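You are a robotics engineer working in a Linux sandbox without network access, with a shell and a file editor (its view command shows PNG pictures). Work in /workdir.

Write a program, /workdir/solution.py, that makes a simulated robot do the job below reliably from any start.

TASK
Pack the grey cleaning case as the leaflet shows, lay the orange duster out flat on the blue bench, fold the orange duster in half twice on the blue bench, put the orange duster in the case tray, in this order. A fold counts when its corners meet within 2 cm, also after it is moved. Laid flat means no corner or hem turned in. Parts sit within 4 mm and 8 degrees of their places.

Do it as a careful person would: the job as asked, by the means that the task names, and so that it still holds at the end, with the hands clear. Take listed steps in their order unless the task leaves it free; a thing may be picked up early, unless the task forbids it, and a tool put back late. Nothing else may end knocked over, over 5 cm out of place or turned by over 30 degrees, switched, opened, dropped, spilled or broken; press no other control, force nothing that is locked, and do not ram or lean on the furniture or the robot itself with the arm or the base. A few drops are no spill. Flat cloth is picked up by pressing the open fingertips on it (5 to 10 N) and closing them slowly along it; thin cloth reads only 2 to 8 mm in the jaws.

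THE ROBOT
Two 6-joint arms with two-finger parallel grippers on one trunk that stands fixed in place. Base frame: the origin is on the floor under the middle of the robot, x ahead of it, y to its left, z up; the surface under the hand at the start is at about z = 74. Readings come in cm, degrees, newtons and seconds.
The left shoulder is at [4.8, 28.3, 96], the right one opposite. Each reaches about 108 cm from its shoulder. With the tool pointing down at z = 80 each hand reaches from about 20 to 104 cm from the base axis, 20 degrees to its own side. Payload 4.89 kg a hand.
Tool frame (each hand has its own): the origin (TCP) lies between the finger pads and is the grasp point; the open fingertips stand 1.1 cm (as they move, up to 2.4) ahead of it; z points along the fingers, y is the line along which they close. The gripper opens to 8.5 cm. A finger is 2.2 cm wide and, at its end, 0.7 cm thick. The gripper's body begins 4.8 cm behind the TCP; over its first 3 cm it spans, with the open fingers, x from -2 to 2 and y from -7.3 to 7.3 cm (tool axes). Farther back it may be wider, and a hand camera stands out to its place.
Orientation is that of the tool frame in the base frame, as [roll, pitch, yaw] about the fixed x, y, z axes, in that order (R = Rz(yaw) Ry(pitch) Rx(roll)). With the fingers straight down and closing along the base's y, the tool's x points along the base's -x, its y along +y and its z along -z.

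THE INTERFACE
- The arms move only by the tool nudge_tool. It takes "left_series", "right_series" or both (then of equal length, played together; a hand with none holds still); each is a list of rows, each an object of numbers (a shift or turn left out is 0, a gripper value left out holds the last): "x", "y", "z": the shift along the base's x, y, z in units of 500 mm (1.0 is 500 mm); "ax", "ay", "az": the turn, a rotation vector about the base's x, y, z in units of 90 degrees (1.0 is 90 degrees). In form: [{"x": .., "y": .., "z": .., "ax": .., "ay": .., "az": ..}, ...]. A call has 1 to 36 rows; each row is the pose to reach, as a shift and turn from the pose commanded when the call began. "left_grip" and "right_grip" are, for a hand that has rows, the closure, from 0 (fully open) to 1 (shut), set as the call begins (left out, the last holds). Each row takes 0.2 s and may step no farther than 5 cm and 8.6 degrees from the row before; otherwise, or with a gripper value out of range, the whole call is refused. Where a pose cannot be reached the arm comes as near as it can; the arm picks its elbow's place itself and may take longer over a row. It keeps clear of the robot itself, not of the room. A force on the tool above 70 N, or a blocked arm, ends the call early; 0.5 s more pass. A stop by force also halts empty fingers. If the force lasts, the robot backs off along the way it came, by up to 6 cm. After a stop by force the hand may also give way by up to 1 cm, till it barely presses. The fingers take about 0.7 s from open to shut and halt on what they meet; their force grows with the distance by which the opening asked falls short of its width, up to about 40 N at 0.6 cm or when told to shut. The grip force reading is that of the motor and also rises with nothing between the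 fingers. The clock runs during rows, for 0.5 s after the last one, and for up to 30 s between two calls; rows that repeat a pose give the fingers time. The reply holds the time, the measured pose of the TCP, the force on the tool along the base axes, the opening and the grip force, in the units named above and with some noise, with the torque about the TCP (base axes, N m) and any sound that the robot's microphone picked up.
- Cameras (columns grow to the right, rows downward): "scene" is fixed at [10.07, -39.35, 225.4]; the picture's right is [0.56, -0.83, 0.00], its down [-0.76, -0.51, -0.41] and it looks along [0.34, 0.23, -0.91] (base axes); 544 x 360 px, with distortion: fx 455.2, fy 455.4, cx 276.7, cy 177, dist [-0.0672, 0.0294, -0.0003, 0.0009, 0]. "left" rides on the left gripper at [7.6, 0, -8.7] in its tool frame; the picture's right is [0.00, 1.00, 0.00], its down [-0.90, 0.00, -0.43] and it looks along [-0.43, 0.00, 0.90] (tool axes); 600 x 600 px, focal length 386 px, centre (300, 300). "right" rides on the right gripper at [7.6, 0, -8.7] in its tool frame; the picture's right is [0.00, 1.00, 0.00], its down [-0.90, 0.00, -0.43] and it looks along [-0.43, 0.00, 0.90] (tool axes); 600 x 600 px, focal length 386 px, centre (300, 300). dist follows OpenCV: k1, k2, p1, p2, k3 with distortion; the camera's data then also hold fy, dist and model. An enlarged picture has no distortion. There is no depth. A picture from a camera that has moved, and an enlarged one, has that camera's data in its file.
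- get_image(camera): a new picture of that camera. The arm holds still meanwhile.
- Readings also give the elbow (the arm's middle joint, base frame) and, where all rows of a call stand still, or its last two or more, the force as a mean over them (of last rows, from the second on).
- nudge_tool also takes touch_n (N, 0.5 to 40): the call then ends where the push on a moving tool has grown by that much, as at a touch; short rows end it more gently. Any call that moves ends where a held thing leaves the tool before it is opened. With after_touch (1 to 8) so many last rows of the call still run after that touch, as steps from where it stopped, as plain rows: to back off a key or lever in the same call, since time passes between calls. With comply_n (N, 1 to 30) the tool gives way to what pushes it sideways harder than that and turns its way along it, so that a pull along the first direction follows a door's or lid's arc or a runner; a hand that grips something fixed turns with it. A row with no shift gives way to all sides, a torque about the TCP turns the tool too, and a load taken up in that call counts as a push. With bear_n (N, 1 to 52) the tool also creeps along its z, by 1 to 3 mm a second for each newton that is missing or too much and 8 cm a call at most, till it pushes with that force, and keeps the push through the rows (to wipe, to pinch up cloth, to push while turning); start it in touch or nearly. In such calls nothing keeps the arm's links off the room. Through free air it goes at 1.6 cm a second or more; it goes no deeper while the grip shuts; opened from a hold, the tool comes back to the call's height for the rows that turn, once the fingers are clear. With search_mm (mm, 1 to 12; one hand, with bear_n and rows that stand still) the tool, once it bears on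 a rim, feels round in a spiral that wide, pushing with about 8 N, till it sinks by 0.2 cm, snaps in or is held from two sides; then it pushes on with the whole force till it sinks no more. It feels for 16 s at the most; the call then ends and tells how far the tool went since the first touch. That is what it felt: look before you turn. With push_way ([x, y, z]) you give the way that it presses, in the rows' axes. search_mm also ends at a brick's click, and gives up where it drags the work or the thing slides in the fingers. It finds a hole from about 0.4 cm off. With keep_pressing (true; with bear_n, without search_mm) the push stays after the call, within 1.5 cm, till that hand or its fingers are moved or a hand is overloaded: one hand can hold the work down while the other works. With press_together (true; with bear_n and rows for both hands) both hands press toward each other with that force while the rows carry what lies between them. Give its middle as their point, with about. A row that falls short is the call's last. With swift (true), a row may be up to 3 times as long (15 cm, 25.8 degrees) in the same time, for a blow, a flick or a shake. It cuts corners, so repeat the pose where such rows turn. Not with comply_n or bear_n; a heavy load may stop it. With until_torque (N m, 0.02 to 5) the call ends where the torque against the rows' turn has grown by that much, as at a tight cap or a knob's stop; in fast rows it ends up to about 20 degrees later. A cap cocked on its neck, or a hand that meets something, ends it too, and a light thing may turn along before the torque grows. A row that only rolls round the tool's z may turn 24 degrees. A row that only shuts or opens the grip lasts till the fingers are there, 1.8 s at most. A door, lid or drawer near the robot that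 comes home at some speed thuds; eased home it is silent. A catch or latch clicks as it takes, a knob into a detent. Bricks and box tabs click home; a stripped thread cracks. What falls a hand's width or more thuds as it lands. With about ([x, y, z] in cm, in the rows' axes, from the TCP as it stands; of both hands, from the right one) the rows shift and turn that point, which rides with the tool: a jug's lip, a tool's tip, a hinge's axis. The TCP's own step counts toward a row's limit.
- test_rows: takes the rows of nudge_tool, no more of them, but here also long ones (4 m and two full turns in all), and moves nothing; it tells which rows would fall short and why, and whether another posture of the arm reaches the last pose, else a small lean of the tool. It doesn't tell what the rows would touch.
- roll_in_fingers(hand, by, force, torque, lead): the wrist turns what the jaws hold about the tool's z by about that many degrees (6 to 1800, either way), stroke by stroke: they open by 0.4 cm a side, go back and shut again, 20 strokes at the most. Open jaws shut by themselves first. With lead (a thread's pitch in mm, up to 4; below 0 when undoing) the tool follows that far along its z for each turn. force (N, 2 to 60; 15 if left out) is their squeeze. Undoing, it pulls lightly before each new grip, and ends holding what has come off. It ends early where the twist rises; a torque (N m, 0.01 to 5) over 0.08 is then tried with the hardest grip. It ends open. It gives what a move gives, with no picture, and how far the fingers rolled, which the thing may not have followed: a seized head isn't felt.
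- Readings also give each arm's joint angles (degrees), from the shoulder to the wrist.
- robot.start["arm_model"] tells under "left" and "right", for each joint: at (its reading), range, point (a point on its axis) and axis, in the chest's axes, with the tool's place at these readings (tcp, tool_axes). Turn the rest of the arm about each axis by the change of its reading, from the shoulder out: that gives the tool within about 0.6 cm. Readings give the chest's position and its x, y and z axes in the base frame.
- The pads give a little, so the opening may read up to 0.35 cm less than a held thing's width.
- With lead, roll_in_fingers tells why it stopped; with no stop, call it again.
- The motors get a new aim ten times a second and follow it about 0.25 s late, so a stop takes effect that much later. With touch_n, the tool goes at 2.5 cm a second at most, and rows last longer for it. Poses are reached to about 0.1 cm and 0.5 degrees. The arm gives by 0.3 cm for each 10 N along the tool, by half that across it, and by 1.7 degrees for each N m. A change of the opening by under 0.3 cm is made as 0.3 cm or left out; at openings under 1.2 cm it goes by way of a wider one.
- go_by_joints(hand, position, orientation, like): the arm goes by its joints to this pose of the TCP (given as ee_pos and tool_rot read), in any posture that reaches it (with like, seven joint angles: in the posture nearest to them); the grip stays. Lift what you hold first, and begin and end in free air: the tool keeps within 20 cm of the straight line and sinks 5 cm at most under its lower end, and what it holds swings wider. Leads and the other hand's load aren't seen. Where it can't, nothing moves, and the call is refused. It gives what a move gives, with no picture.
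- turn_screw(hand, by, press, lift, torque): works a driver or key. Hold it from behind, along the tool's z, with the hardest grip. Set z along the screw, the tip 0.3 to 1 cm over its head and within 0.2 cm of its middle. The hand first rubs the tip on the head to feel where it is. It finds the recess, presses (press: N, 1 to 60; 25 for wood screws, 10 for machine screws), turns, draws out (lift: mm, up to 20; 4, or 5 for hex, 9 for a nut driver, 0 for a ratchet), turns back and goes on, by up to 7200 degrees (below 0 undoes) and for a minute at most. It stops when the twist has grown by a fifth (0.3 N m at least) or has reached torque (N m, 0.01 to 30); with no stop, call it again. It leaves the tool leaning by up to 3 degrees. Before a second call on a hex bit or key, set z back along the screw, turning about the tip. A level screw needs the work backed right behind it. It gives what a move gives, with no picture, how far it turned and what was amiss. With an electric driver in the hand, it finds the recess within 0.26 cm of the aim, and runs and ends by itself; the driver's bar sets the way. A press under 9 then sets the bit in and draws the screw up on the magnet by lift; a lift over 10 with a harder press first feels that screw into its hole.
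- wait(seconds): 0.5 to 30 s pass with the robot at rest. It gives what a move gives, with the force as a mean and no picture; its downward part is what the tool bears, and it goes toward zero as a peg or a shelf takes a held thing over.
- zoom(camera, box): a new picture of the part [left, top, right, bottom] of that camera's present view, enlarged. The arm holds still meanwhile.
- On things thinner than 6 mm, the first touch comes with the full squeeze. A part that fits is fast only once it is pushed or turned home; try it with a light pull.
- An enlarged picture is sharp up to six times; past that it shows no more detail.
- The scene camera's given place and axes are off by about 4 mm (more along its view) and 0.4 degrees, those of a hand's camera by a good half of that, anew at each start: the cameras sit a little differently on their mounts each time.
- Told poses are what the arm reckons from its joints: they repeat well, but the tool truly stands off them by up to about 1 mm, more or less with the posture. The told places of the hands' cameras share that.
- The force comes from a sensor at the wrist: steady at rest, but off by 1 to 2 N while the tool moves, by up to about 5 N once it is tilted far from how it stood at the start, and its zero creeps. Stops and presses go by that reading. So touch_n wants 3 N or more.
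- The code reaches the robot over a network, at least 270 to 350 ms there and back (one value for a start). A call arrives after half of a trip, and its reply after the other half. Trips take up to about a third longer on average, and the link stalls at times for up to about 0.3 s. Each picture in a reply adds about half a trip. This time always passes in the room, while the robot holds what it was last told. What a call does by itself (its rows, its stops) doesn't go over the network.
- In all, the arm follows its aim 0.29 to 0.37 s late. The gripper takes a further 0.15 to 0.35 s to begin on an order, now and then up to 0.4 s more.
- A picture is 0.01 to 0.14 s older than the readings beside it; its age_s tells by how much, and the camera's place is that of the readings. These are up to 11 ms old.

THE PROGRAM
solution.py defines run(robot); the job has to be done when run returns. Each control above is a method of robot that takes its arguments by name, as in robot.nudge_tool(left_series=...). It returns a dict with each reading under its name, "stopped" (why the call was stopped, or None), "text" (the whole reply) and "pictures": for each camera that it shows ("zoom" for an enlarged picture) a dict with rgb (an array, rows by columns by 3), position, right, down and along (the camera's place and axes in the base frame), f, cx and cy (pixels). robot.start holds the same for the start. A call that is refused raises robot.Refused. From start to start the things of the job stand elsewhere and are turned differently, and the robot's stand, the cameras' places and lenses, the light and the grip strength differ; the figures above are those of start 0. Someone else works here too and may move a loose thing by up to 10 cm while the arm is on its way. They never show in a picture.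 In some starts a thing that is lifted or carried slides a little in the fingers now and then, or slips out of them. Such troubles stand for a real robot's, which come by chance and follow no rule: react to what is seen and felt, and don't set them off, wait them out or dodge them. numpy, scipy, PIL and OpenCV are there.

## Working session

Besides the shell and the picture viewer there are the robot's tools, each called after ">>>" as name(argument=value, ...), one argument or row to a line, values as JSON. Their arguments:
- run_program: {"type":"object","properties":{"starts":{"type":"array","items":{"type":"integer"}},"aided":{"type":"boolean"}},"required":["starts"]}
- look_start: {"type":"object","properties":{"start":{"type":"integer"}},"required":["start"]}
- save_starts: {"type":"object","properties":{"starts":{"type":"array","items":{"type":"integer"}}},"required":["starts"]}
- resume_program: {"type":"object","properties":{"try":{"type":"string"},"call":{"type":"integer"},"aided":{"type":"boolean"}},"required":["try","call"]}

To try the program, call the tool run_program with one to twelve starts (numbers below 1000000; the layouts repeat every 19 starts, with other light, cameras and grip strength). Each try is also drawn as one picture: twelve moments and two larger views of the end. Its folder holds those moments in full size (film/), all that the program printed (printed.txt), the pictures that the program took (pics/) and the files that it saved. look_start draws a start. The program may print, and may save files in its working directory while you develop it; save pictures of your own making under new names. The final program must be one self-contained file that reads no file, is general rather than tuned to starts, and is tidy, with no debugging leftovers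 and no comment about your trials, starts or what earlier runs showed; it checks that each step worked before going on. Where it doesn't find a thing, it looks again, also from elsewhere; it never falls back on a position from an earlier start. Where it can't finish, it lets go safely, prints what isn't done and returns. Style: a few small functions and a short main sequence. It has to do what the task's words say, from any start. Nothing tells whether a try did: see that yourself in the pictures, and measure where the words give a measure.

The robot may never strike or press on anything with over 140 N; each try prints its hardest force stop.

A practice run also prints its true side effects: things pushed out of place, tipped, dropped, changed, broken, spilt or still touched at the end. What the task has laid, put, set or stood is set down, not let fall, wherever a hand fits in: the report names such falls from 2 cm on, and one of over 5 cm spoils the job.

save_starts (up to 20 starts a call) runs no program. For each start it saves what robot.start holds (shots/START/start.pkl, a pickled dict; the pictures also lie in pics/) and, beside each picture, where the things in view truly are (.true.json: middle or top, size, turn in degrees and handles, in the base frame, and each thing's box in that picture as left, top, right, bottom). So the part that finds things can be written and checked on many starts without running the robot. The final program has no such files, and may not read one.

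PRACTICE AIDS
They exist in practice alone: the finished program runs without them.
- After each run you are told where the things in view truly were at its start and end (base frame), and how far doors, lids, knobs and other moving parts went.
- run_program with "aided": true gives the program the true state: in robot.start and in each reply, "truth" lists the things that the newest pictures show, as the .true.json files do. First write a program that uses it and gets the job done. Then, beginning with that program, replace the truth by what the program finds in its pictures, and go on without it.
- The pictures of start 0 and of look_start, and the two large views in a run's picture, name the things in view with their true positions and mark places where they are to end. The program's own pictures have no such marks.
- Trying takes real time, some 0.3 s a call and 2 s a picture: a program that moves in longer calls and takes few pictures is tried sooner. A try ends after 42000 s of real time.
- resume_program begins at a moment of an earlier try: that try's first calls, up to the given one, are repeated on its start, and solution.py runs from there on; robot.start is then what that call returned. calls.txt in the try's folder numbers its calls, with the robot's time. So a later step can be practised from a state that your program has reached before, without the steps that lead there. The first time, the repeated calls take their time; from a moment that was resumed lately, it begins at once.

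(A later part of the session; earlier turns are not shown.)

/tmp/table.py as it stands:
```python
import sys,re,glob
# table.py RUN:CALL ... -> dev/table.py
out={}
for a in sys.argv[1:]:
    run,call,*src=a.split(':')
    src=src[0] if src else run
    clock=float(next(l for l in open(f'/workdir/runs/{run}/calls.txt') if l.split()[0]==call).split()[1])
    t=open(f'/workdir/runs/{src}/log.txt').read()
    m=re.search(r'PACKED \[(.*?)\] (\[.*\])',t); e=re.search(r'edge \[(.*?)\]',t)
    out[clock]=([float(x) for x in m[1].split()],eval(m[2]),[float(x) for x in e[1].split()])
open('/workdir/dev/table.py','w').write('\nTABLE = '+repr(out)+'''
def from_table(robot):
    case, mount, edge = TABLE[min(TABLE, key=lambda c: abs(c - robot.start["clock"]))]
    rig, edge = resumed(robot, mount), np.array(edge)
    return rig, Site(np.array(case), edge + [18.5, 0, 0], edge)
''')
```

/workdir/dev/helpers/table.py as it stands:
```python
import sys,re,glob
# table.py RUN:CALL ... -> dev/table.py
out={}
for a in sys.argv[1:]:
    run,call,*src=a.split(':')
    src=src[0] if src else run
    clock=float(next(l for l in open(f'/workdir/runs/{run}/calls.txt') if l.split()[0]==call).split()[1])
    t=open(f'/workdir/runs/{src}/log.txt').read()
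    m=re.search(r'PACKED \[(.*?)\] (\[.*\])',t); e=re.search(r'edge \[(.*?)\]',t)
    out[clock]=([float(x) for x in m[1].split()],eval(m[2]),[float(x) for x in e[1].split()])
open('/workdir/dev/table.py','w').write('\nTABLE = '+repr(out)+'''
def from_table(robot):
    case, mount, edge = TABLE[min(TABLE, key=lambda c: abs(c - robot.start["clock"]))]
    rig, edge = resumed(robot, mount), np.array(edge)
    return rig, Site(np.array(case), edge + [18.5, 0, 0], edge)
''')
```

```bash
cd /workdir/dev; cat p2_pack.py
```

```text
# ---------------------------------------------------------------- packing

TRAVEL_Z = 91.0
LOOKOUT_Z = 116.0
HOVER = 2.7
YAW_RANGE = {"left": (-150, 110), "right": (-110, 150)}
# Lookouts of the left and the right hand, from the case's middle.
SURVEY_SPOTS = (((-8, 66), (-6, 18)), ((2, 46), (4, 4)), ((-18, 80), (-14, 34)), ((16, 74), (12, 36)))


def parked(hand, case):
    return (at([46, 50], LOOKOUT_Z) if hand == "left" else in_case(case, [-10, -10, LOOKOUT_Z])), tool()


def withdraw(rig):
    """Draw low hands back along their fingers, to above everything on the bench."""
    for hand in HANDS:
        position, rotation = rig.pose(hand)
        if position[2] < TRAVEL_Z + 5:
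            back = position - rotation.apply([0, 0, 9])
            rig.go(hand, (back, rotation), (at(back, max(back[2], TRAVEL_Z + 8)), rotation))


def locate_case(rig, empty):
    """Look for the case from above with the right hand; the sockets of these parts are empty."""
    for spot in ((48, -36), (58, -30), (44, -44), (54, -20)):
        rig.go("right", (at(spot, LOOKOUT_Z), tool()), settle=1)
        view = rig.look("right")
        case = find_case(view)
        if case is not None:
            return fit_case(view, case, empty)[0] if empty else case
    raise Failed("the case is not in sight")


def calibrate_on_case(rig, case):
    """Measure the right camera's mounting on the empty sockets; returns the case's refined place."""
    views = []
    for yaw, offset in ((-70, (0, -3, 20)), (0, (2, 0, 14)), (90, (0, 8, 22)), (90, (-6, 4, 12))):
        pose = in_case(case, np.add([SOCKET_ROW, 0, CASE_TOP], offset)), tool(case[2] + yaw)
        rig.go("right", pose, settle=1)
        views.append(rig.look_at("right", in_case(case, socket_rims(PARTS)[0]), 45))
    rig.mount["right"], case = calibrate(views, case)
    return case


def survey(rig, case, parts, first):
    """Look over the bench with both hands, from more places until the first of the parts is found."""
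    views = []
    withdraw(rig)
    for spots in np.roll(SURVEY_SPOTS, -first, axis=0):
        rig.move({hand: [(at(case[:2] + spot, LOOKOUT_Z), tool())] for hand, spot in zip(HANDS, spots)},
                 gaps=dict.fromkeys(HANDS, OPEN), settle=1)
        views += [rig.look(hand) for hand in HANDS]
        found = find_case(views[-1]) if spots[1][1] < 20 else None
        if found is not None and norm(found[:2] - case[:2]) > 2:
            case = locate_case(rig, parts)
        seen = Survey(deepcopy(views), case, parts)
        if parts[0] in seen.places:
            return seen
    raise Failed(f"the {parts[0].name} is not in sight")


def grasp_pose(part, place, yaw, along):
    """The tool pose that takes a standing part by its top, or a lying one `along` from its foot."""
    if stands(place):
        rotation, tips = swing(UP, place.axis) * tool(yaw), place.foot + part.hold * place.axis
    else:
        flat = bearing(place.axis)
        rotation = swing(heading(flat), place.axis) * tool(yaw + wrap(flat - yaw, 180))
        tips = place.foot + along * place.axis + rotation.apply([0, 0, min(radius(part) - 0.25, 1.2)])
    return tips - rotation.apply([0, 0, tip_length(2 * radius(part))]), rotation


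def overhead(part, place, yaw):
    """The tool pose that has the camera above the part, with all of it in view."""
    return at(middle(part, place) + (7.6 if stands(place) else 4.5) * heading(yaw), TRAVEL_Z), tool(yaw)


def choose_grasp(seen, hand, part, options):
    """Of these (yaw, along), the first within reach that leaves the fingers room, or None."""
    place, ranked = seen.places[part], []
    room = seen.room(part, low=not stands(place))
    for rank, (yaw, along) in enumerate(options):
        position, rotation = grasp_pose(part, place, yaw, along)
        span = radius(part) + np.array([0.8, 1.5, 3.0, 4.5])
        gaps = seen.plan.value(room, position + np.outer([span, -span], rotation.apply([0, 1, 0]))).reshape(2, 4)
        if (YAW_RANGE[hand][0] < yaw < YAW_RANGE[hand][1] and reaches(hand, position, rotation)
                and reaches(hand, *overhead(part, place, yaw)) and gaps[:, :2].min() > 0.6
                and (hand == "right" or position[1] > seen.case[1])):
            ranked.append((min(gaps.min(), 3.0) - 0.02 * rank, yaw, along))
    return max(ranked)[1:] if ranked else None


def free_spot(seen, part):
    """A clear spot on the bench near the case that both hands reach."""
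    room = np.minimum(seen.room(part, low=True), seen.inside + 2) * ~over_case(seen.case, seen.plan.cells)
    spots = seen.plan.points(BENCH_Z)[::4, ::4].reshape(-1, 3)
    merit = np.minimum(room[::4, ::4].ravel(), 10) - 0.1 * norm(spots - in_case(seen.case, [0, 22, BENCH_Z]))
    return next(spot for spot in spots[np.argsort(-merit)]
                if reaches("right", spot + 3 * UP, tool()) and reaches("left", at(spot + [2, -9, 0], TRAVEL_Z), tool(-90)))


def holds_part(rig, hand):
    return hand in rig.held and 0.7 < rig.gap(hand) < 5


def hold(rig, hand, part, place):
    """Shut the fingers on a part at this place, and note how it sits in them."""
    rig.grip({hand: 0}, rows=2)
    position, rotation = rig.pose(hand)
    rig.held[hand] = Place(rotation.inv().apply(place.foot - position), rotation.inv().apply(place.axis))
    log("gripped", rig.gap(hand), rig.state[f"{hand}_gripper_force"])
    if not holds_part(rig, hand):
        raise Failed(f"the {hand} hand missed the {part.name}")


def held_place(rig, hand):
    position, rotation = rig.pose(hand)
    return Place(position + rotation.apply(rig.held[hand].foot), rotation.apply(rig.held[hand].axis))


def with_foot_at(rig, hand, foot, rotation):
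    """The tool pose that brings the held part's foot there."""
    return foot - rotation.apply(rig.held[hand].foot), rotation


def carry(rig, hand, part, *feet, rotation=None, **options):
    """Take the held part's foot through these points."""
    rotation = rig.rotation(hand) if rotation is None else rotation
    stopped = rig.go(hand, *(with_foot_at(rig, hand, foot, rotation) for foot in feet), **options)
    if not holds_part(rig, hand) or stopped and "touch_n" not in options:
        raise Failed(f"the {part.name} did not get where it was carried")


def low_way(seen, part, start, end):
    """Points for the held part's foot: close over the bench, around or else over what is in the way."""
    room, clearance = seen.room(part), 5.0 if stands(start) else 12.0
    aside, ways = unit(np.cross(UP, end - start.foot)), []
    count = int(norm(end - start.foot) / 8) + 1
    for detour in (0, 5, -5, 10, -10):
        via = (start.foot + end) / 2 + detour * aside
        way = np.concatenate([np.linspace(start.foot, via, count, endpoint=False), np.linspace(via, end, count + 1)])
        levels = np.where(over_case(seen.case, way, CASE_SIZE + 5), CASE_TOP + HOVER, BENCH_Z + HOVER)
        levels[seen.plan.value(room, way) < clearance] = BENCH_Z + 11
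        way[:, 2] = maximum_filter(levels, 3)
        cost = way[:, 2].mean() + 0.05 * abs(detour) + 9 * (detour != 0 and seen.plan.value(seen.inside, via) < 10)
        ways.append((cost, way))
    way = min(ways, key=lambda option: option[0])[1]
    way[:2, 2] = np.maximum(way[:2, 2], start.foot[2] + 1)
    return way[[0, *range(len(way))]]


def transport(rig, hand, part, seen, feet, rotation):
    """Lift the held part and take its foot through these points, checking at the first that it has not slid down."""
    way, width = low_way(seen, part, held_place(rig, hand), feet[0]), rig.gap(hand)
    turns = [tool(*angles) for angles in np.linspace(tool_angles(hand, rig.rotation(hand)), tool_angles(hand, rotation), len(way))]
    for steps in filter(None, (list(zip(way, turns)), list(product(feet[1:], [rotation])))):
        if rig.go(hand, *(with_foot_at(rig, hand, *step) for step in steps), settle=1) or not holds_part(rig, hand):
            raise Failed(f"the {part.name} did not get where it was carried")
        foot, axis = rig.held[hand]
        if rig.gap(hand) < width - 0.2 and axis[2] < -0.7:
            rig.held[hand] = Place(foot - axis * (length(part) - part.hold - 1), axis)
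            raise Failed(f"the {part.name} slid in the fingers")


def release(rig, hand, part):
    rig.grip({hand: 2 * radius(part) + 1.6}, rows=2)
    del rig.held[hand]
    rig.shift(hand, rig.rotation(hand).apply([0, 0, -10]))


def set_down(rig, hand, part, seen):
    """Put the held part on a clear spot; a lying part ends with its top toward the right."""
    spot, axis = free_spot(seen, part), rig.held[hand].axis
    if axis[2] > -0.7:
        rotation = tool(90 * np.sign(axis[0]))
        spot = spot + radius(part) * UP - rotation.apply(axis) * length(part) / 2
    else:
        rotation = tool(30, 60) if part is BRUSH else tool()
    transport(rig, hand, part, seen, [spot + HOVER * UP], rotation)
    carry(rig, hand, part, spot - 4 * UP, touch_n=3.5)
    release(rig, hand, part)


def take(rig, hand, part, seen, grasp):
    """Look closely at the part and grip it where it rests."""
    place = seen.places[part]
    position, rotation = overhead(part, place, grasp[0])
    rig.move({hand: [(position + 10 * UP, rotation), (position, rotation)],
              OTHER[hand]: [parked(OTHER[hand], seen.case)] * 2}, settle=1)
    view = seen.tidy(rig.look_at(hand, np.concatenate(solids(part, place)), 45), part)
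    (score, place), *reversed_fit = (fit_part([view], part, guess, 6) for guess in either_way(part, place))
    log(f"close look {part.name} {score:.2f}", np.round([*middle(part, place), bearing(place.axis)], 2), [round(f[0], 2) for f in reversed_fit])
    if score < max([0.4] + [fit[0] for fit in reversed_fit]):
        raise Failed(f"the {part.name} is not where it was thought to be")
    position, rotation = grasp_pose(part, place, *grasp)
    depth = length(part) - part.hold if stands(place) else 2 * radius(part)
    clear = position - rotation.apply([0, 0, depth + 1])
    rig.go(hand, (at(clear, max(clear[2], TRAVEL_Z - 2)), rotation), (clear, rotation),
           gap=2 * radius(part) + 1.8, settle=2)
    rig.go(hand, (position, rotation), touch_n=4)
    if norm(rig.position(hand) - position) > 0.9:
        raise Failed(f"something is in the way at the {part.name}")
    hold(rig, hand, part, place)
    if part is BRUSH and not stands(place) and rig.gap(hand) > 1.4:
        hold(rig, hand, part, Place(place.foot - 0.2 * UP, place.axis))


def inspect(rig, hand, part, seen):
    """Find the part's place in space from two close pictures, as it may lean or lie on something."""
    centre, views = middle(part, seen.places[part]), []
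    rig.go(OTHER[hand], parked(OTHER[hand], seen.case))
    for offset in ([-10, 0, 7], [0, 8 * np.sign(-centre[1]), 7]):
        position, rotation = overhead(part, seen.places[part], 0)
        rig.go(hand, (position + offset, rotation), settle=1)
        views.append(seen.tidy(rig.look(hand), part))
    score, place = find_part(views, part, lambda point: norm(point - centre) < 12, free=True)
    if score < 0.35:
        return
    if place.axis[2] > 0.99 or abs(place.axis[2]) < 0.12:
        axis, rest = (UP, length(part) / 2) if stands(place) else (heading(bearing(place.axis)), radius(part))
        centre = middle(part, place)
        for floor in (TRAY_FLOOR, CASE_TOP) if over_case(seen.case, centre) else (BENCH_Z,):
            if abs(floor + rest - centre[2]) < 1:
                centre[2] = floor + rest
        place = Place(centre - axis * length(part) / 2, axis)
    seen.places[part] = place


def drag_clear(rig, hand, part, seen):
    """Draw a lying part away from what it lies against, with the fingertips on it."""
    place = seen.places[part]
    top = middle(part, place) + (radius(part) + tip_length(0)) * UP
    across = unit(np.cross(UP, place.axis))
    way = max((across, -across), key=lambda way: seen.plan.value(seen.room(part, low=True), top + 2.5 * way))
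    rotation = tool(wrap(bearing(across), 180))
    rig.go(hand, (at(top, TRAVEL_Z + 4), rotation), (top + 2 * UP, rotation), gap=0)
    rig.go(hand, (top - UP, rotation), touch_n=3)
    rig.shift(hand, 4 * way, speed=4, bear_n=3)


def relay(rig, part, seen):
    """Move the part to where it can be taken better."""
    place = seen.places[part]
    if stands(place):
        options = [(yaw, 0) for yaw in sorted(range(-90, 91, 15), key=abs)]
    else:
        options = [(wrap(bearing(place.axis) + flip), length(part) * share)
                   for share in (0.45, 0.3, 0.6, 0.15, 0.7) for flip in (0, 180)]
    for hand in HANDS:
        grasp = choose_grasp(seen, hand, part, options)
        if grasp:
            take(rig, hand, part, seen, grasp)
            return set_down(rig, hand, part, seen)
    if stands(place):
        raise Failed(f"the {part.name} is out of reach")
    drag_clear(rig, nearer_hand(middle(part, place)), part, seen)


def nearer_hand(point):
    return "left" if point[1] > 0 else "right"


def hand_over(rig, part, seen):
    """Pass a part that the left hand took lying to the right hand, which takes it by its top."""
    foot = free_spot(seen, part) + [0, 4, 11]
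    transport(rig, "left", part, seen, [foot], tool(-90))
    axis, rotation = tool(90, 45).apply(-UP), tool(90, 45)
    rig.move({"left": [with_foot_at(rig, "left", foot, tool(-90, 45))],
              "right": [(foot + (length(part) + 8) * axis, rotation)]}, gaps={"right": 2 * radius(part) + 2.4})
    if not holds_part(rig, "left"):
        raise Failed(f"the {part.name} slipped out of the left hand")
    place = held_place(rig, "left")
    position = place.foot + place.axis * (part.hold + tip_length(2 * radius(part)))
    rig.go("right", (position + (length(part) - part.hold + 1) * axis, rotation), settle=1)
    if rig.go("right", (position, rotation), touch_n=5):
        raise Failed(f"the {part.name} sits askew in the left hand")
    hold(rig, "right", part, place)
    release(rig, "left", part)
    foot = held_place(rig, "right").foot
    rig.move({"left": [parked("left", seen.case)], "right": [with_foot_at(rig, "right", foot, tool(90))]})


def lower_into_socket(rig, part, foot, rotation):
    """Lower the held part till it touches, feel for the socket if it has stopped too high; returns where its foot is."""
    carry(rig, "right", part, at(foot, CASE_TOP + HOVER - 0.4), rotation=rotation, settle=1)
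    carry(rig, "right", part, foot - 1.2 * UP, rotation=rotation, touch_n=4)
    touched = held_place(rig, "right").foot[2]
    log("lowered", part.name, np.round(held_place(rig, "right").foot - foot, 2), rig.state["right_force"])
    if touched > SOCKET_FLOOR + 1.2:
        rig.grip({"right": 0}, rows=3, bear_n=8, search_mm=10)
        log("searched", np.round(held_place(rig, "right").foot - foot, 2))
        if held_place(rig, "right").foot[2] > max(SOCKET_FLOOR + 1.2, touched - 2.2):
            raise Failed(f"the {part.name} did not go into its socket")
    return held_place(rig, "right").foot


def insert(rig, part, seen):
    """Carry the part over its socket, look again, seat it and see that it stands there."""
    yaw = 0 if part is BRUSH and rig.gap("right") > 1.4 else 90
    way = [(SOCKET_ROW - 7, 12), (SOCKET_ROW - 7, part.socket), (SOCKET_ROW, part.socket)]
    way = way[int(over_case(seen.case, held_place(rig, "right").foot)):]
    transport(rig, "right", part, seen, [in_case(seen.case, [*point, CASE_TOP + HOVER]) for point in way],
              tool(yaw + seen.case[2]))
    view = seen.tidy(rig.look("right"), part)
    blank_out(view, part, held_place(rig, "right"))
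    case, contrast = fit_case(view, seen.case, PARTS[PARTS.index(part):][:3])
    log("case", np.round(case, 2), round(contrast, 2), truth("grey cleaning case") and truth("grey cleaning case")["centre"])
    if contrast > 0.1:
        seen.case = case
    foot = seat(seen.case, part).foot
    seen.case = seen.case + at(lower_into_socket(rig, part, foot, tool(yaw + seen.case[2])) - foot, 0)
    release(rig, "right", part)
    rig.go("right", (at(foot - 12 * heading(seen.case[2]), TRAVEL_Z + 6), tool()), gap=OPEN, settle=1)
    if not shows_seated(rig.look("right"), seen.case, part):
        raise Failed(f"the {part.name} does not stand in its socket")


def pack_part(rig, part, seen, careful):
    """One step toward packing the part; returns whether it is in."""
    if careful or over_case(seen.case, middle(part, seen.places[part]), CASE_SIZE + 4):
        inspect(rig, nearer_hand(seen.places[part].foot), part, seen)
    place = seen.places[part]
    if stands(place):
        hand, options = "right", [(yaw, 0) for yaw in sorted(range(-45, 140, 15), key=lambda yaw: abs(yaw - 85))]
    else:
        hand, options = "left", [(bearing(place.axis), along) for along in (2.5, 1.5, 3.5) if along < part.hold - 1.9]
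    grasp = choose_grasp(seen, hand, part, options)
    log("grasp", hand, grasp)
    if grasp is None:
        relay(rig, part, seen)
        return False
    take(rig, hand, part, seen, grasp)
    if hand == "left":
        hand_over(rig, part, seen)
    insert(rig, part, seen)
    return True


def put_back(rig, part, seen):
    """After a failed step: set down the part, if a hand still holds it."""
    for hand in ("right", "left"):
        if holds_part(rig, hand):
            try:
                set_down(rig, hand, part, seen)
            except Failed:
                if holds_part(rig, hand):
                    rig.shift(hand, -20 * UP, touch_n=3.5)
                    release(rig, hand, part)
    rig.held.clear()


def pack(rig):
    """Put the parts in their sockets in the leaflet's order; returns the case's place."""
    case = calibrate_on_case(rig, locate_case(rig, PARTS))
    for index, part in enumerate(PARTS):
        failures = 0
        for _ in range(12):
            seen = survey(rig, case, PARTS[index:], failures // 2)
            try:
                packed = pack_part(rig, part, seen, failures % 3 == 2)
            except Failed as failure:
                log("FAILED:", failure, rig.gap("left"), rig.gap("right"))
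                put_back(rig, part, seen)
                packed, failures = False, failures + 1
            case = seen.case
            if packed:
                break
        else:
            raise Failed(f"the {part.name} is not packed")
    return case
```

```bash
cd /workdir/dev; cat wrap.py; cat v.py; cat devlog.py; cat table.py; ls helpers; ls ../runs | tail -15
```

```text
_CYCLE = [0]
def record(rig, stage, duster, size=None):
    if stage != "flat": rig.look_at("right", duster.corners, 20)
    t = truth("orange duster")
    flag = "" if size is None or is_folded(duster, size) else "!"
    if not t:
        return log("REC", _CYCLE[0], stage, "-" + flag, frame_sides(duster)[:2].round(1), lacks(duster).round(1))
    c = np.array(t["own_corners"])
    pairs = [(i, j) for i in range(4) for j in range(i) if norm(c[i] - c[j]) < 9]
    row = dict(cycle=_CYCLE[0], stage=stage, call=_LOG["n"], opt={}, corners=c.tolist(), top=t["top_z"], sides=sides(duster).round(1).tolist(), area=round(duster.area),
               seen=duster.corners[:, :2].round(2).tolist(), miss=round(max([float(norm(c[i] - c[j])) for i, j in pairs] + [0]), 1), pairs=len(pairs))
    with open("cycles.jsonl", "a") as f: f.write(_json.dumps(row) + "\n")
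    log("REC", _CYCLE[0], stage, str(row["miss"]) + flag, row["pairs"], corners_all(), frame_sides(duster)[:2].round(1), lacks(duster).round(1))
    if stage in ("two", "tray") and SLANT:
        yaw = 45 if stage == "two" else 90
        corner = duster.frame[np.argmax(duster.frame @ heading(45 if stage == "two" else 135))]
        for back, height, tilt in ((9, 17, 10), (20, 11, 32)):
            rig.go("right", (at(corner - back * heading(yaw), 95), tool(yaw, tilt)), (at(corner - back * heading(yaw), BENCH_Z + height), tool(yaw, tilt)), settle=1)
            rig.look_at("right", [corner + UP], 70); log("slant", stage, yaw, corner.round(2).tolist())
        withdraw(rig)

def _wrap(name, stage, size):
    f = globals()[name]
    def g(rig, site, x):
        if stage == "flat": _CYCLE[0] += 1; log("VARIANT", {})
        duster = f(rig, site, x); record(rig, stage, duster, size); return duster
    globals()[name] = g
for _a in (("lay_flat", "flat", None), ("fold_once", "one", STRIP), ("turn_strip", "turned", STRIP), ("fold_again", "two", SQUARE), ("slide_to_edge", "slid", SQUARE), ("stow", "tray", SQUARE)): _wrap(*_a)
_pack, _run = pack, run
def pack(rig):
    case = _pack(rig); log("PACKED", case.round(2), rig.mount["right"].round(3).tolist()); return case
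def run(robot): _run(Spy(robot)); log("END")
SLANT = True

# ---- development only
import time as _time, json as _json
np.set_printoptions(suppress=True, linewidth=200)
_LOG = {"robot": None, "clock": 0, "truth": {}, "t0": _time.time(), "n": 0, "file": None}
def log(*a):
    if _LOG["file"] is None: _LOG["file"] = open("log.txt", "w")
    print(f"[{_LOG['clock']:.0f}s #{_LOG['n']} r{_time.time()-_LOG['t0']:.0f}]", *a, file=_LOG["file"], flush=True)
def truth(name): return _LOG["truth"].get(name)
class Spy:
    def __init__(s, robot):
        s._r = robot; s.start = robot.start; s.Refused = robot.Refused; s._note(robot.start)
    def _note(s, r):
        _LOG["clock"] = r.get("clock", _LOG["clock"])
        for t in r.get("truth", []): _LOG["truth"][t["name"]] = t
        if r.get("truth"):
            with open("truth.jsonl", "a") as f: f.write(_json.dumps([_LOG["n"], r["truth"]]) + "\n")
        if r.get("stopped") and "as much as was asked" not in r["stopped"]: log("STOP", r["stopped"].split(";")[0][:200])
        if "text" in r and _LOG["n"]:
            with open("texts.txt", "a") as f: f.write(f"#{_LOG['n']} " + r["text"] + "\n")
        return r
    def __getattr__(s, name):
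        f = getattr(s._r, name)
        def call(**kw):
            _LOG["n"] += 1
            return s._note(f(**kw))
        return call

def cloth_truth():
    t = truth("orange duster")
    if t:
        c = np.array(t["own_corners"])
        log("  true", c.tolist(), "open", t["lies_open"], "top", t["top_z"], "sides", np.round(norm(c - np.roll(c, 1, 0)), 1), np.round(norm(c[:2] - c[2:]), 1))
        return c

def resumed(robot, mount=None):
    spy = Spy(robot)
    start = dict(robot.start)
    start["pictures"] = {h: spy.get_image(camera=h)["pictures"][h] for h in HANDS}
    spy.start = start
    rig = Rig(spy)
    if mount is not None: rig.mount["right"] = np.array(mount)
    return rig

def fold_truth(way):
    """true corner mismatches as (along way, across, up)"""
    t = truth("orange duster")
    if not t: return
    c = np.array(t["own_corners"]); R = np.array([way, np.cross(UP, way), UP])
    pairs = [(i, j) for i in range(4) for j in range(i) if norm(c[i] - c[j]) < 8]
    log("  MISS", [(np.round(R @ (c[i] - c[j]) * np.sign(c[i][2] - c[j][2] + 1e-6), 1).tolist(), round(float(norm(c[i] - c[j])), 1)) for i, j in pairs], "top", t["top_z"])

def brief_truth():
    t = truth("orange duster")
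    return t and ("open", t["lies_open"], "z", [round(c[2] - 74, 1) for c in t["own_corners"]], round(t["top_z"] - 74, 1))

def corner_span():
    t = truth("orange duster")
    if not t: return
    c = np.array(t["own_corners"]); c = c[np.argsort(-c[:, 2])]
    return round(float(norm(c[0] - c[1])), 1)

def corners_from(point):
    t = truth("orange duster")
    return t and [np.round(c - point, 1).tolist() for c in np.array(t["own_corners"]) if norm(c - point) < 14]

def corners_all():
    t = truth("orange duster")
    return t and np.round(np.array(t["own_corners"]) - [0, 0, 74], 1).tolist()
TABLE = {751: ([58.41, -33.98, 0.11], [-0.0, -0.095, 0.283, 0.315, 0.21, -0.058], [40., 13.02, 74.0]),
         1172: ([58.41, -33.98, 0.11], [-0.0, -0.095, 0.283, 0.315, 0.21, -0.058], [40., 13.02, 74.0]),
         1294: ([48.41, -38.6, -0.33], [-0.16, -0.004, 0.146, 0.125, 0.21, 0.043], [29.9, 10.0, 74.0])}
def from_table(robot):
    case, mount, edge = TABLE[min(TABLE, key=lambda c: abs(c - robot.start["clock"]))]
    rig, edge = resumed(robot, mount), np.array(edge)
    return rig, Site(np.array(case), edge + [18.5, 0, 0], edge)
cl.sh
col.py
cp.py
curl.py
cy.py
cz.py
dn.py
fl.sh
ft.py
gf.py
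lg.sh
off.py
p.py
pics.sh
prof.py
rch.py
rd.py
recpics.py
res.sh
seq.py
sl.py
t1.py
t2.py
t3.py
t4.py
t5.py
t6.py
t7.py
t8.py
t9.py
table.py
undef.py
wall.py
wb.py
074_start60
075_start60
076_start60
077_start76
077_start77
077_start78
077_start79
077_start80
077_start81
077_start82
077_start83
077_start84
077_start85
077_start86
077_start87
```

```bash
cd /workdir; ls /tmp/*.py | head -50; cat dev/helpers/seq.py; python3 dev/helpers/seq.py 077 | cut -c1-1500
```

```text
/tmp/col.py
/tmp/cp.py
/tmp/curl.py
/tmp/cy.py
/tmp/cz.py
/tmp/dn.py
/tmp/ft.py
/tmp/fz.py
/tmp/gf.py
/tmp/mv.py
/tmp/off.py
/tmp/oh.py
/tmp/p.py
/tmp/prof.py
/tmp/rch.py
/tmp/rd.py
/tmp/recpics.py
/tmp/seq.py
/tmp/sl.py
/tmp/t1.py
/tmp/t2.py
/tmp/t3.py
/tmp/t4.py
/tmp/t5.py
/tmp/t6.py
/tmp/t7.py
/tmp/t8.py
/tmp/t9.py
/tmp/table.py
/tmp/undef.py
/tmp/wall.py
/tmp/wb.py
import sys,re,glob
for run in sorted(glob.glob(f'/workdir/runs/{sys.argv[1]}_*')):
    out=[]
    for l in open(run+'/log.txt'):
        n=re.search(r'#(\d+)',l)[1]; b=l.split('] ',1)[1]
        if b.startswith('duster'):
            m=re.search(r"'open', ([\d.]+)",b); out.append(str(round(100*float(m[1]))) if m else str(round(float(b.split()[1])/8.47)))
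        elif b.startswith('hem') and len(b.split())>4: out.append('h')
        elif b.startswith('draw'): out.append('d')
        elif b.startswith('smooth'): out.append('s')
        elif b.startswith('VARIANT'): out.append('\n   ['+','.join(re.findall(r': ([^,}]+)',b))+']')
        elif b.startswith('REC'):
            p=b.split()
            if p[2]=='flat': out.append(f'<flat#{n}>')
            else: out[-1]=f'{p[2]}:{p[3]}'
        elif b.startswith('FAILED'): out.append('F('+b[12:34].strip()+')#'+n)
        elif b.startswith('STOP'): out.append('S#'+n)
        elif b.startswith('pinched'):
            g=re.findall(r"\], ([\d.]+),",b)
            if any(float(x)<0.135 for x in g): out.append('x')
    print(run.split('start')[1],' '.join(out))
76 
   [] 22 d 36 h 83 h 80 98 s 98 <flat#191> one:0.5 turned:0.7 two:0.7 slid:0.8 tray:0.7 S#272 S#274
77 
   [] 24 d 47 h 39 h d 37 h x x 30 d 33 d 51 h 50 h 43 h 43 d 31 d 43 h 31 d 50 h 50 h x 43 h 37 d 54 h 45 h 61 h 80 h 85 h 75 99 s 99 <flat#444> one:1.9 turned:1.9 two:2.0 slid:2.1 tray:2.2 S#523 S#525
78 S#67 F(polish jar did not get)#67 S#150 F(dial oil vial did not)#150 S#167 F(dial oil vial did not)#168 S#196 F(dial oil vial did not)#196 
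   [] 20 d 48 h x 50 h 37 h x 31 d 52 h 86 h 75 95 h 80 h 76 96 h 83 h 75 96 h 81 h 75 96 h 80 d S#472 F(duster slipped out of)#472 46 h 80 h 80 h 78 97 h 82 h 77 95 h 80 h 77 95 h 82 h 75 95 h 76 93 d x 61 h 65 h 84 h 78 96 h 81 h 77 94 h 81 h 77 94 h 81 h 77 94 h 82 99 s 99 <flat#893> one:0.4 turned:0.5 two:0.8 slid:0.9 tray:1.0 S#970 S#972
79 F(contact cleaner can sl)#21 
   [] 23 d 58 h 54 h 91 h 91 h 78 100 s 100 <flat#248> one:0.4 turned:0.9 two:0.5 slid:1.1 tray:0.6 S#325 S#327 S#329
80 
   [] 20 d 42 h 47 h x x x F(fingers did not pick u)#184 45 h 70 h 95 s 98 <flat#238> one:0.3 turned:0.9 two:1.1 slid:1.1 tray:0.8 S#315 S#317
81 
   [] 20 d 57 h 66 h 89 h 87 h 81 100 s 96 <flat#238> one:0.4 turned:1.1 two:1.3 slid:1.3 tray:1.7 S#317 S#319
82 
   [] 23 d 43 h 69 h 68 h x x 66 h 85 h 79 99 s 98 h x 89 h 78 100 s 100 <flat#333> one:0.9 turned:0.8 two:2.0 slid:2.2 tray:2.0 S#413 S#415
83 
   [] 26 d 25 d 53 h 45 h 33 d 45 h 38 h 53 h 87 h 83 h 80 98 s 100 <flat#301> one:0.7 turned:0.8 two:0.9 slid:0.9 tray:1.2 S#380 S#382
84 F(left hand missed the d)#87 
   [] 23 d 39 h x 58 h 77 h 82 100 s 100 <flat#245> one:0.5 turned:0.6 two:0.7 slid:0.9 tray:0.7 S#324 S#326
85 
   [] 26 d 49 h 56 h 82 h 90 h 81 99 s 99 <flat#236> one:0.2 turned:0.5 two:0.9 slid:0.9 tray:1.2 S#314 S#316
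86 
   [] 26 d 42 h 51 h 93 h 86 h 82 98 s 98 <flat#236> one:0.7 turned:1.3 two:0.9 slid:1.0 tray:1.0 S#314 S#316
87 S#38 F(swab tube did not get)#38 
   [] 22 d 32 d x 44 h 57 h x 81 h 67 87 h 76 87 h F(hands do not get to th)#290 87 h F(hands do not get to th)#302 87 h F(hands do not get to th)#308 87 h F(hands do not get to th)#320 87 h 75 88 h 77 96 h 83 h 75 96 h 82 h 82 98 h 80 96 h x 85 h 78 98 d x 60 h 71 h 82 h 78 91 h 88 h 83 97 h 87 h 82 96 h 84 h 78 97 h 87 h 83 97 h 84 d 40 h 37 h x 64 h x 76 h 81 98 s 98 <flat#825> one:1.9 turned:2.1 two:1.3 slid:2.2 tray:2.1 S#906 S#908 S#910
```

```bash
cd /workdir; grep -n "STOP\|FAILED" runs/077_start*/log.txt | cut -c1-230 | head -80
```

```text
runs/077_start76/log.txt:116:[665s #272 r1524] STOP stopped in row 4 (right hand): the arm was blocked
runs/077_start76/log.txt:117:[667s #274 r1526] STOP stopped in row 3 (right hand): the arm was blocked
runs/077_start77/log.txt:189:[1396s #523 r4456] STOP stopped in row 6 (right hand): the arm was blocked (forearm on something outside)
runs/077_start77/log.txt:191:[1398s #525 r4458] STOP stopped in row 4 (right hand): the arm was blocked
runs/077_start78/log.txt:45:[154s #67 r147] STOP stopped in row 4 (right hand): the held thing left the tool
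runs/077_start78/log.txt:46:[154s #67 r147] FAILED: the polish jar did not get where it was carried 8.53 1.36
runs/077_start78/log.txt:89:[349s #150 r335] STOP stopped in row 9 (right hand): the held thing left the tool
runs/077_start78/log.txt:90:[349s #150 r335] FAILED: the dial oil vial did not get where it was carried 8.53 0.0
runs/077_start78/log.txt:97:[394s #167 r375] STOP stopped in row 12 (right hand): the held thing left the tool
runs/077_start78/log.txt:98:[396s #168 r378] FAILED: the dial oil vial did not get where it was carried 3.31 0.0
runs/077_start78/log.txt:108:[466s #196 r446] STOP stopped in row 3 (right hand): it sank and bears again, or is held from two sides
runs/077_start78/log.txt:110:[466s #196 r446] FAILED: the dial oil vial did not go into its socket 3.36 1.68
runs/077_start78/log.txt:189:[1198s #472 r2867] STOP stopped in row 33 (left hand): the held thing left the tool
runs/077_start78/log.txt:190:[1198s #472 r2867] FAILED: the duster slipped out of the fingers
runs/077_start78/log.txt:327:[2504s #970 r7121] STOP stopped in row 6 (right hand): the arm was blocked (forearm on something outside)
runs/077_start78/log.txt:329:[2506s #972 r7123] STOP stopped in row 3 (right hand): the arm was blocked
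runs/077_start79/log.txt:13:[52s #21 r46] FAILED: the contact cleaner can slid in the fingers 8.51 4.08
runs/077_start79/log.txt:142:[798s #325 r1857] STOP stopped in row 6 (right hand): the arm was blocked (forearm on something outside)
runs/077_start79/log.txt:144:[800s #327 r1859] STOP stopped in row 3 (right hand): the arm was blocked (forearm on something outside)
runs/077_start79/log.txt:145:[802s #329 r1861] STOP stopped in row 3 (right hand): the arm was blocked
runs/077_start80/log.txt:93:[471s #184 r946] FAILED: the fingers did not pick up the duster
runs/077_start80/log.txt:135:[807s #315 r2081] STOP stopped in row 6 (right hand): the arm was blocked (forearm on something outside)
runs/077_start80/log.txt:137:[809s #317 r2082] STOP stopped in row 3 (right hand): the arm was blocked
runs/077_start81/log.txt:138:[806s #317 r1857] STOP stopped in row 5 (right hand): the arm was blocked (forearm on something outside)
runs/077_start81/log.txt:140:[808s #319 r1859] STOP stopped in row 4 (right hand): the arm was blocked
runs/077_start82/log.txt:172:[1041s #413 r2718] STOP stopped in row 6 (right hand): the arm was blocked (forearm on something outside)
runs/077_start82/log.txt:174:[1043s #415 r2720] STOP stopped in row 3 (right hand): the arm was blocked
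runs/077_start83/log.txt:150:[966s #380 r2607] STOP stopped in row 6 (right hand): the arm was blocked (forearm on something outside)
runs/077_start83/log.txt:152:[968s #382 r2609] STOP stopped in row 4 (right hand): the arm was blocked
runs/077_start84/log.txt:59:[206s #87 r202] FAILED: the left hand missed the dusting brush 0.0 8.53
runs/077_start84/log.txt:147:[821s #324 r1841] STOP stopped in row 6 (right hand): the arm was blocked (forearm on something outside)
runs/077_start84/log.txt:149:[823s #326 r1843] STOP stopped in row 4 (right hand): the arm was blocked (forearm on something outside)
runs/077_start85/log.txt:135:[780s #314 r1864] STOP stopped in row 4 (right hand): the arm was blocked
runs/077_start85/log.txt:136:[783s #316 r1866] STOP stopped in row 3 (right hand): the arm was blocked
runs/077_start86/log.txt:134:[784s #314 r1965] STOP stopped in row 5 (right hand): the arm was blocked (forearm on something outside)
runs/077_start86/log.txt:136:[786s #316 r1967] STOP stopped in row 3 (right hand): the arm was blocked
runs/077_start87/log.txt:25:[90s #38 r82] STOP stopped in row 4 (right hand): the held thing left the tool
runs/077_start87/log.txt:26:[90s #38 r82] FAILED: the swab tube did not get where it was carried 8.51 0.0
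runs/077_start87/log.txt:134:[736s #290 r1494] FAILED: the hands do not get to the duster
runs/077_start87/log.txt:137:[750s #302 r1506] FAILED: the hands do not get to the duster
runs/077_start87/log.txt:140:[769s #308 r1520] FAILED: the hands do not get to the duster
runs/077_start87/log.txt:143:[784s #320 r1533] FAILED: the hands do not get to the duster
runs/077_start87/log.txt:309:[2394s #906 r6883] STOP stopped in row 7 (right hand): the arm was blocked (forearm on something outside)
runs/077_start87/log.txt:311:[2396s #908 r6885] STOP stopped in row 3 (right hand): the arm was blocked
runs/077_start87/log.txt:312:[2399s #910 r6886] STOP stopped in row 3 (right hand): the arm was blocked (forearm on something outside)
```

```bash
cd /workdir; sed -n 125,150p runs/077_start87/log.txt | cut -c1-260; echo ....; grep -n "^#28[6-9]\|^#29[0-9]\|^#30[0-9]" -A0 runs/077_start87/texts.txt | cut -c1-420
```

```text
[631s #251 r1185] taut 26.6 [(0.15, -2.1), (0.23, 2.6)] 29.2
[647s #258 r1225] duster 563 sides [18.2 29.  20.  25.6] [35.4 31. ] ('open', 0.67, 'z', [0.1, 0.3, 0.3, 0.1], 1.1)
[668s #266 r1278] duster 741 sides [25.2 29.  25.4 26.5] [39.3 35.5] ('open', 0.87, 'z', [0.1, 0.3, 0.3, 0.1], 1.5)
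[668s #266 r1278] hem -6.4 0.0 [[50.0, 24.2, 74.2], [50.0, -4.8, 74.2]]
[687s #272 r1362] pinched {'left': ([54.0, 21.9], 0.23, 29.0, True), 'right': ([54.0, -2.5], 0.23, 29.1, True)}
[693s #274 r1392] taut 25.4 [(0.23, -2.2), (0.23, 3.3)] 29.6
[708s #281 r1435] duster 637 sides [21.7 29.4 23.2 25.4] [37.2 33.5] ('open', 0.76, 'z', [0.0, 0.3, 0.3, 0.1], 1.4)
[729s #289 r1488] duster 740 sides [25.5 28.8 23.2 28.5] [39.3 35.7] ('open', 0.87, 'z', [0.1, 0.3, 0.3, 0.1], 1.5)
[729s #289 r1488] hem -7.4 0.7 [[77.9, 25.3, 74.2], [52.5, 23.9, 74.2]]
[736s #290 r1494] FAILED: the hands do not get to the duster
[748s #301 r1505] duster 549 sides [25.  24.4 16.4 30.7] [34.9 33.2] ('open', 0.87, 'z', [0.1, 0.3, 0.3, 0.1], 1.5)
[748s #301 r1505] hem -4.8 1.4 [[52.2, 23.8, 74.2], [53.6, -0.5, 74.2]]
[750s #302 r1506] FAILED: the hands do not get to the duster
[762s #307 r1515] duster 739 sides [25.6 28.7 25.1 26.5] [39.3 35.5] ('open', 0.87, 'z', [0.1, 0.3, 0.3, 0.1], 1.5)
[762s #307 r1515] hem -7.3 2.0999999999999996 [[77.8, 25.4, 74.2], [52.4, 23.9, 74.2]]
[769s #308 r1520] FAILED: the hands do not get to the duster
[781s #319 r1531] duster 568 sides [25.3 24.8 16.8 30.6] [35.4 33.4] ('open', 0.87, 'z', [0.1, 0.3, 0.3, 0.1], 1.5)
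[781s #319 r1531] hem 2.7 2.8 [[52.2, 23.8, 74.2], [53.7, -1.0, 74.2]]
[784s #320 r1533] FAILED: the hands do not get to the duster
[795s #325 r1542] duster 739 sides [25.5 28.8 23.2 28.4] [39.3 35.7] ('open', 0.87, 'z', [0.1, 0.3, 0.3, 0.1], 1.5)
[795s #325 r1542] hem -7.4 3.5 [[52.4, 23.9, 74.2], [52.8, -4.9, 74.2]]
[819s #331 r1661] pinched {'left': ([56.4, 21.6], 0.23, 28.0, False), 'right': ([56.8, -2.6], 0.27, 12.1, True)}
[825s #333 r1691] taut 25.1 [(0.23, -1.2), (0.27, 2.4)] 29.4
[841s #340 r1724] duster 637 sides [21.6 30.2 22.8 25.6] [37.2 33.9] ('open', 0.75, 'z', [0.2, 0.3, 0.3, 0.1], 2.3)
[861s #348 r1775] duster 742 sides [25.7 28.8 25.4 26.3] [39.4 35.6] ('open', 0.88, 'z', [0.1, 0.3, 0.4, 0.1], 1.6)
[861s #348 r1775] hem -3.4 4.199999999999999 [[52.3, 24.3, 74.2], [53.5, -4.6, 74.2]]
....
5047:#286 clock: 722.6
--
5068:#287 clock: 725.2
--
5089:#288 clock: 728.8
--
5111:#289 taken
5112:#290 clock: 736.3
--
5135:#291 clock: 737.7
--
5159:#292 clock: 738.9
--
5181:#293 clock: 740.1
--
5203:#294 clock: 741.3
--
5225:#295 clock: 742.5
--
5247:#296 clock: 744.5
--
5270:#297 taken
5271:#298 clock: 746.2
--
5294:#299 taken
5295:#300 clock: 747.9
--
5318:#301 taken
5319:#302 clock: 750.5
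--
5342:#303 clock: 751.9
--
5366:#304 clock: 753.8
--
5387:#305 clock: 755.6
--
5408:#306 clock: 762.0
--
5430:#307 taken
5431:#308 clock: 769.3
--
5454:#309 clock: 770.7
```

```bash
cd /workdir; sed -n 150,215p runs/078_start78/log.txt 2>/dev/null | head -1; sed -n 160,200p runs/077_start78/log.txt | cut -c1-290
```

```text
[918s #367 r1989] duster 630 sides [21.2 29.1 21.1 29.1] [36.6 35.3] ('open', 0.76, 'z', [0.1, 0.1, -5.7, -6.1], 1.1)
[939s #376 r2047] duster 803 sides [27.4 28.9 26.8 29. ] [40.1 39.2] ('open', 0.96, 'z', [0.1, 0.1, 0.1, 0.1], 1.0)
[939s #376 r2047] SQ False 0.949 [29.7 28. ] [0.3 0.7 0.4 1. ] [[68.6, 33.4], [40.6, 33.4], [40.6, 3.7], [68.6, 3.7]] [[67.1, 33.4, 0.1], [66.4, 4.0, 0.1], [40.5, 3.7, 0.1], [40.6, 33.2, 0.1]]
[939s #376 r2047] hem 1.3 1.4 [[67.6, 4.1, 74.2], [68.3, 33.1, 74.2]]
[951s #380 r2076] pinched {'left': ([64.3, 30.9], 0.23, 30.5, False), 'right': ([63.7, 6.5], 0.23, 31.0, False)}
[956s #382 r2110] taut 25.0 [(0.23, -2.4), (0.23, 0.6)] 29.5
[972s #389 r2158] duster 705 sides [25.7 29.  22.9 28.4] [39.  36.2] ('open', 0.83, 'z', [0.1, 0.2, 0.1, 0.1], 2.3)
[972s #389 r2158] hem -2.2 2.0999999999999996 [[43.2, 30.3, 74.2], [45.1, 1.5, 74.2]]
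[992s #395 r2234] pinched {'left': ([47.3, 28.2], 0.2, 31.1, True), 'right': ([48.9, 4.0], 0.23, 24.0, True)}
[997s #397 r2262] taut 24.6 [(0.2, -1.4), (0.23, 1.0)] 29.3
[1012s #404 r2302] duster 622 sides [21.  29.2 20.7 29. ] [36.4 35.1] ('open', 0.75, 'z', [0.1, 0.1, -5.7, -6.1], 1.1)
[1036s #414 r2359] duster 800 sides [27.  29.  26.8 29. ] [40.  39.1] ('open', 0.96, 'z', [0.1, 0.1, 0.1, 0.1], 1.0)
[1036s #414 r2359] SQ False 0.944 [29.6 27.9] [0.3 0.8 0.4 1. ] [[68.5, 33.3], [40.6, 33.3], [40.6, 3.7], [68.6, 3.7]] [[67.2, 33.1, 0.1], [66.5, 4.0, 0.1], [40.6, 3.7, 0.1], [40.9, 33.2, 0.1]]
[1036s #414 r2359] hem -2.5 2.8 [[67.7, 4.2, 74.2], [68.3, 33.1, 74.2]]
[1055s #420 r2414] pinched {'left': ([64.2, 30.9], 0.23, 30.6, False), 'right': ([63.8, 6.5], 0.23, 30.8, True)}
[1061s #422 r2437] taut 24.9 [(0.23, -1.9), (0.23, 1.4)] 29.7
[1076s #429 r2471] duster 680 sides [23.7 29.  21.6 29.1] [38.1 35.6] ('open', 0.81, 'z', [0.6, 1.0, 0.1, 0.1], 2.5)
[1076s #429 r2471] hem -0.1 3.5 [[43.2, 30.4, 74.2], [44.8, 1.4, 74.2]]
[1096s #435 r2539] pinched {'left': ([47.3, 28.3], 0.2, 31.2, True), 'right': ([48.6, 3.9], 0.2, 30.9, True)}
[1102s #437 r2565] taut 24.6 [(0.2, -2.2), (0.2, 1.4)] 29.3
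[1118s #444 r2594] duster 622 sides [28.9 20.4 29.2 21.2] [35.5 36. ] ('open', 0.75, 'z', [0.1, 0.1, -6.2, -6.0], 0.9)
[1139s #453 r2655] duster 802 sides [28.8 27.1 29.  27.2] [39.4 39.9] ('open', 0.96, 'z', [0.1, 0.1, 0.1, 0.1], 0.9)
[1139s #453 r2655] SQ False 0.947 [27.9 29.4] [0.6 0.4 0.7 0.3] [[41.1, 33.5], [40.6, 4.1], [68.5, 3.6], [69.0, 33.0]] [[67.7, 33.0, 0.1], [66.6, 3.6, 0.1], [40.5, 4.0, 0.1], [41.2, 33.5, 0.1]]
[1139s #453 r2655] hem -4.1 4.199999999999999 [[67.9, 3.8, 74.2], [68.7, 32.9, 74.2]]
[1159s #459 r2728] pinched {'left': ([64.7, 30.7], 0.23, 30.8, True), 'right': ([63.9, 6.3], 0.29, 31.1, True)}
[1164s #461 r2763] taut 24.9 [(0.23, -1.8), (0.29, 0.4)] 29.5
[1180s #468 r2808] duster 679 sides [23.4 28.9 22.1 28.8] [37.7 35.8] ('open', 0.8, 'z', [0.2, 0.3, 0.1, 0.2], 2.0)
[1180s #468 r2808] draw 3 left [45.   1.6 74.2]
[1190s #471 r2830] pinched {'left': ([47.7, 4.5], 0.17, 30.9, False)}
[1198s #472 r2867] STOP stopped in row 33 (left hand): the held thing left the tool
[1198s #472 r2867] FAILED: the duster slipped out of the fingers
[1206s #476 r2885] duster 374 sides [21.2  7.4 33.4 21.5] [24.3 35.1] ('open', 0.46, 'z', [0.3, 0.1, 0.2, 0.1], 2.4)
[1206s #476 r2885] hem -6.9 0.0 [[64.1, 36.3, 74.2], [41.9, 20.7, 74.2]]
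[1220s #480 r2922] pinched {'left': ([64.6, 31.8], 0.2, 30.4, False), 'right': ([46.0, 18.8], 0.2, 31.5, False)}
[1225s #482 r2953] taut 24.4 [(0.17, -2.9), (0.2, 2.3)] 26.9
[1241s #489 r2994] duster 670 sides [25.6 21.2 24.7 28. ] [37.7 32.2] ('open', 0.8, 'z', [0.2, 0.1, 0.1, 0.1], 2.5)
[1241s #489 r2994] hem -3.1 0.0 [[69.8, 24.7, 74.2], [42.6, 31.0, 74.2]]
[1263s #495 r3071] pinched {'left': ([43.9, 26.6], 0.87, 30.9, False), 'right': ([66.7, 21.3], 0.23, 31.2, True)}
[1269s #497 r3103] taut 25.0 [(0.93, -2.1), (0.2, 1.6)] 29.5
[1286s #504 r3140] duster 680 sides [27.9 24.3 28.6 23. ] [36.8 36.9] ('open', 0.8, 'z', [0.1, 0.1, 0.1, 0.1], 2.9)
[1286s #504 r3140] hem -1.1 0.7 [[43.4, 32.3, 74.2], [41.9, 4.4, 74.2]]
```

```bash
cd /workdir; sed -n 5112,5160p runs/077_start87/texts.txt | cut -c1-420; sed -n 5247,5270p runs/077_start87/texts.txt | cut -c1-420;  sed -n 5319,5342p runs/077_start87/texts.txt | cut -c1-420
```

```text
#290 clock: 736.3
left_ee_pos: [77.98, 21.54, 88.67]
left_tool_rot: [173.0, -16.6, 5.8]
left_force: [-0.1, 0.1, 0.2]
left_wrist_torque: [-0.03, -0.03, 0.04]
left_finger_gap: 3.99
left_gripper_force: 0.0
left_joint angles: [4.2, 34.7, 0.0, 89.9, 142.2, 86.0, -170.4]
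left_elbow: [30.09, 39.49, 130.89]
left hand out of reach, approached as far as the arm can: row 29 (row 29: the arm would meet the other arm; short by 0.6 cm and 2.0 degrees)
right_ee_pos: [52.52, 19.91, 88.47]
right_tool_rot: [179.7, 0.0, -176.8]
right_force: [0.5, 0.6, 0.0]
right_wrist_torque: [-0.11, 0.06, 0.0]
right_finger_gap: 3.99
right_gripper_force: 0.1
right_joint angles: [43.1, 44.0, 0.0, 66.8, 111.0, 89.8, 39.8]
right_elbow: [27.11, -21.31, 126.6]
left joints allow a turn about the tool's z of: [0.0, -340.0]
right joints allow a turn about the tool's z of: [60.0, -10.0]
chest position: [0.01, -0.0, 95.99]
chest axes: [[1.0, 0.0001, 0.0], [-0.0001, 1.0, 0.0], [0.0, 0.0, 1.0]]
head pan, tilt: [-8.9, 47.9]
#291 clock: 737.7
left_ee_pos: [77.99, 21.54, 88.68]
left_tool_rot: [173.1, -16.6, 5.8]
left_force: [-0.4, 0.1, 0.2]
left_mean force: [-0.25, 0.0, 0.24]
left_wrist_torque: [-0.03, -0.06, 0.06]
left_finger_gap: 3.99
left_gripper_force: 0.0
left_joint angles: [4.2, 34.7, 0.0, 89.9, 142.2, 86.0, -170.4]
left_elbow: [30.09, 39.49, 130.89]
right_ee_pos: [52.52, 19.91, 88.47]
right_tool_rot: [179.8, 0.1, -176.8]
right_force: [0.8, 0.6, 0.1]
right_mean force: [0.63, 0.78, -0.04]
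right_wrist_torque: [-0.11, 0.1, 0.01]
right_finger_gap: 3.99
right_gripper_force: 0.2
right_joint angles: [43.1, 44.0, 0.0, 66.8, 111.0, 89.8, 39.8]
right_elbow: [27.11, -21.31, 126.6]
left joints allow a turn about the tool's z of: [0.0, -340.0]
right joints allow a turn about the tool's z of: [60.0, -10.0]
chest position: [0.01, -0.0, 95.99]
chest axes: [[1.0, 0.0, 0.0], [0.0, 1.0, 0.0], [0.0, 0.0, 1.0]]
head pan, tilt: [-8.9, 47.9]
#292 clock: 738.9
left_ee_pos: [77.96, 21.55, 88.75]
#296 clock: 744.5
left_ee_pos: [77.95, 21.55, 88.76]
left_tool_rot: [173.1, -16.6, 5.8]
left_force: [-0.4, -0.2, 0.1]
left_wrist_torque: [0.01, -0.07, 0.05]
left_finger_gap: 8.51
left_gripper_force: 0.1
left_joint angles: [4.2, 34.6, 0.0, 89.9, 142.1, 86.0, -170.4]
left_elbow: [30.02, 39.49, 131.01]
left hand out of reach, approached as far as the arm can: row 1 (row 1: the arm would meet the other arm; short by 0.8 cm and 3.0 degrees)
right_ee_pos: [52.58, 19.64, 89.35]
right_tool_rot: [179.8, 0.0, -176.8]
right_force: [0.4, 1.0, -0.1]
right_wrist_torque: [-0.17, 0.06, 0.0]
right_finger_gap: 8.51
right_gripper_force: 0.0
right_joint angles: [42.9, 43.3, 0.0, 66.6, 110.2, 89.8, 39.6]
right_elbow: [26.92, -21.59, 126.9]
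left joints allow a turn about the tool's z of: [0.0, -340.0]
right joints allow a turn about the tool's z of: [0.0, -10.0]
chest position: [0.01, -0.0, 95.99]
chest axes: [[1.0, 0.0, 0.0], [0.0, 1.0, 0.0], [0.0, 0.0, 1.0]]
head pan, tilt: [-8.9, 47.9]
#297 taken
#302 clock: 750.5
left_ee_pos: [76.81, 21.9, 88.96]
left_tool_rot: [173.2, -15.9, 10.7]
left_force: [-0.5, 0.2, 0.0]
left_wrist_torque: [-0.05, -0.09, 0.05]
left_finger_gap: 4.03
left_gripper_force: 0.1
left_joint angles: [4.6, 33.3, 0.0, 91.6, 141.9, 87.6, -165.3]
left_elbow: [29.19, 39.4, 131.5]
left hand out of reach, approached as far as the arm can: row 2 (row 2: the arm would meet the other arm; short by 1.2 cm and 5.0 degrees)
right_ee_pos: [53.34, 16.88, 90.58]
right_tool_rot: [179.8, 0.1, -167.7]
right_force: [0.0, 0.5, -0.3]
right_wrist_torque: [-0.08, 0.0, 0.0]
right_finger_gap: 3.99
right_gripper_force: 0.0
right_joint angles: [40.9, 40.3, 0.0, 70.0, 110.6, 89.8, 28.6]
right_elbow: [26.32, -23.5, 128.4]
left joints allow a turn about the tool's z of: [10.0, -340.0]
right joints allow a turn about the tool's z of: [140.0, -200.0]
chest position: [0.01, -0.0, 95.99]
chest axes: [[1.0, 0.0, 0.0], [0.0, 1.0, 0.0], [0.0, 0.0, 1.0]]
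head pan, tilt: [-8.9, 47.9]
#303 clock: 751.9
```

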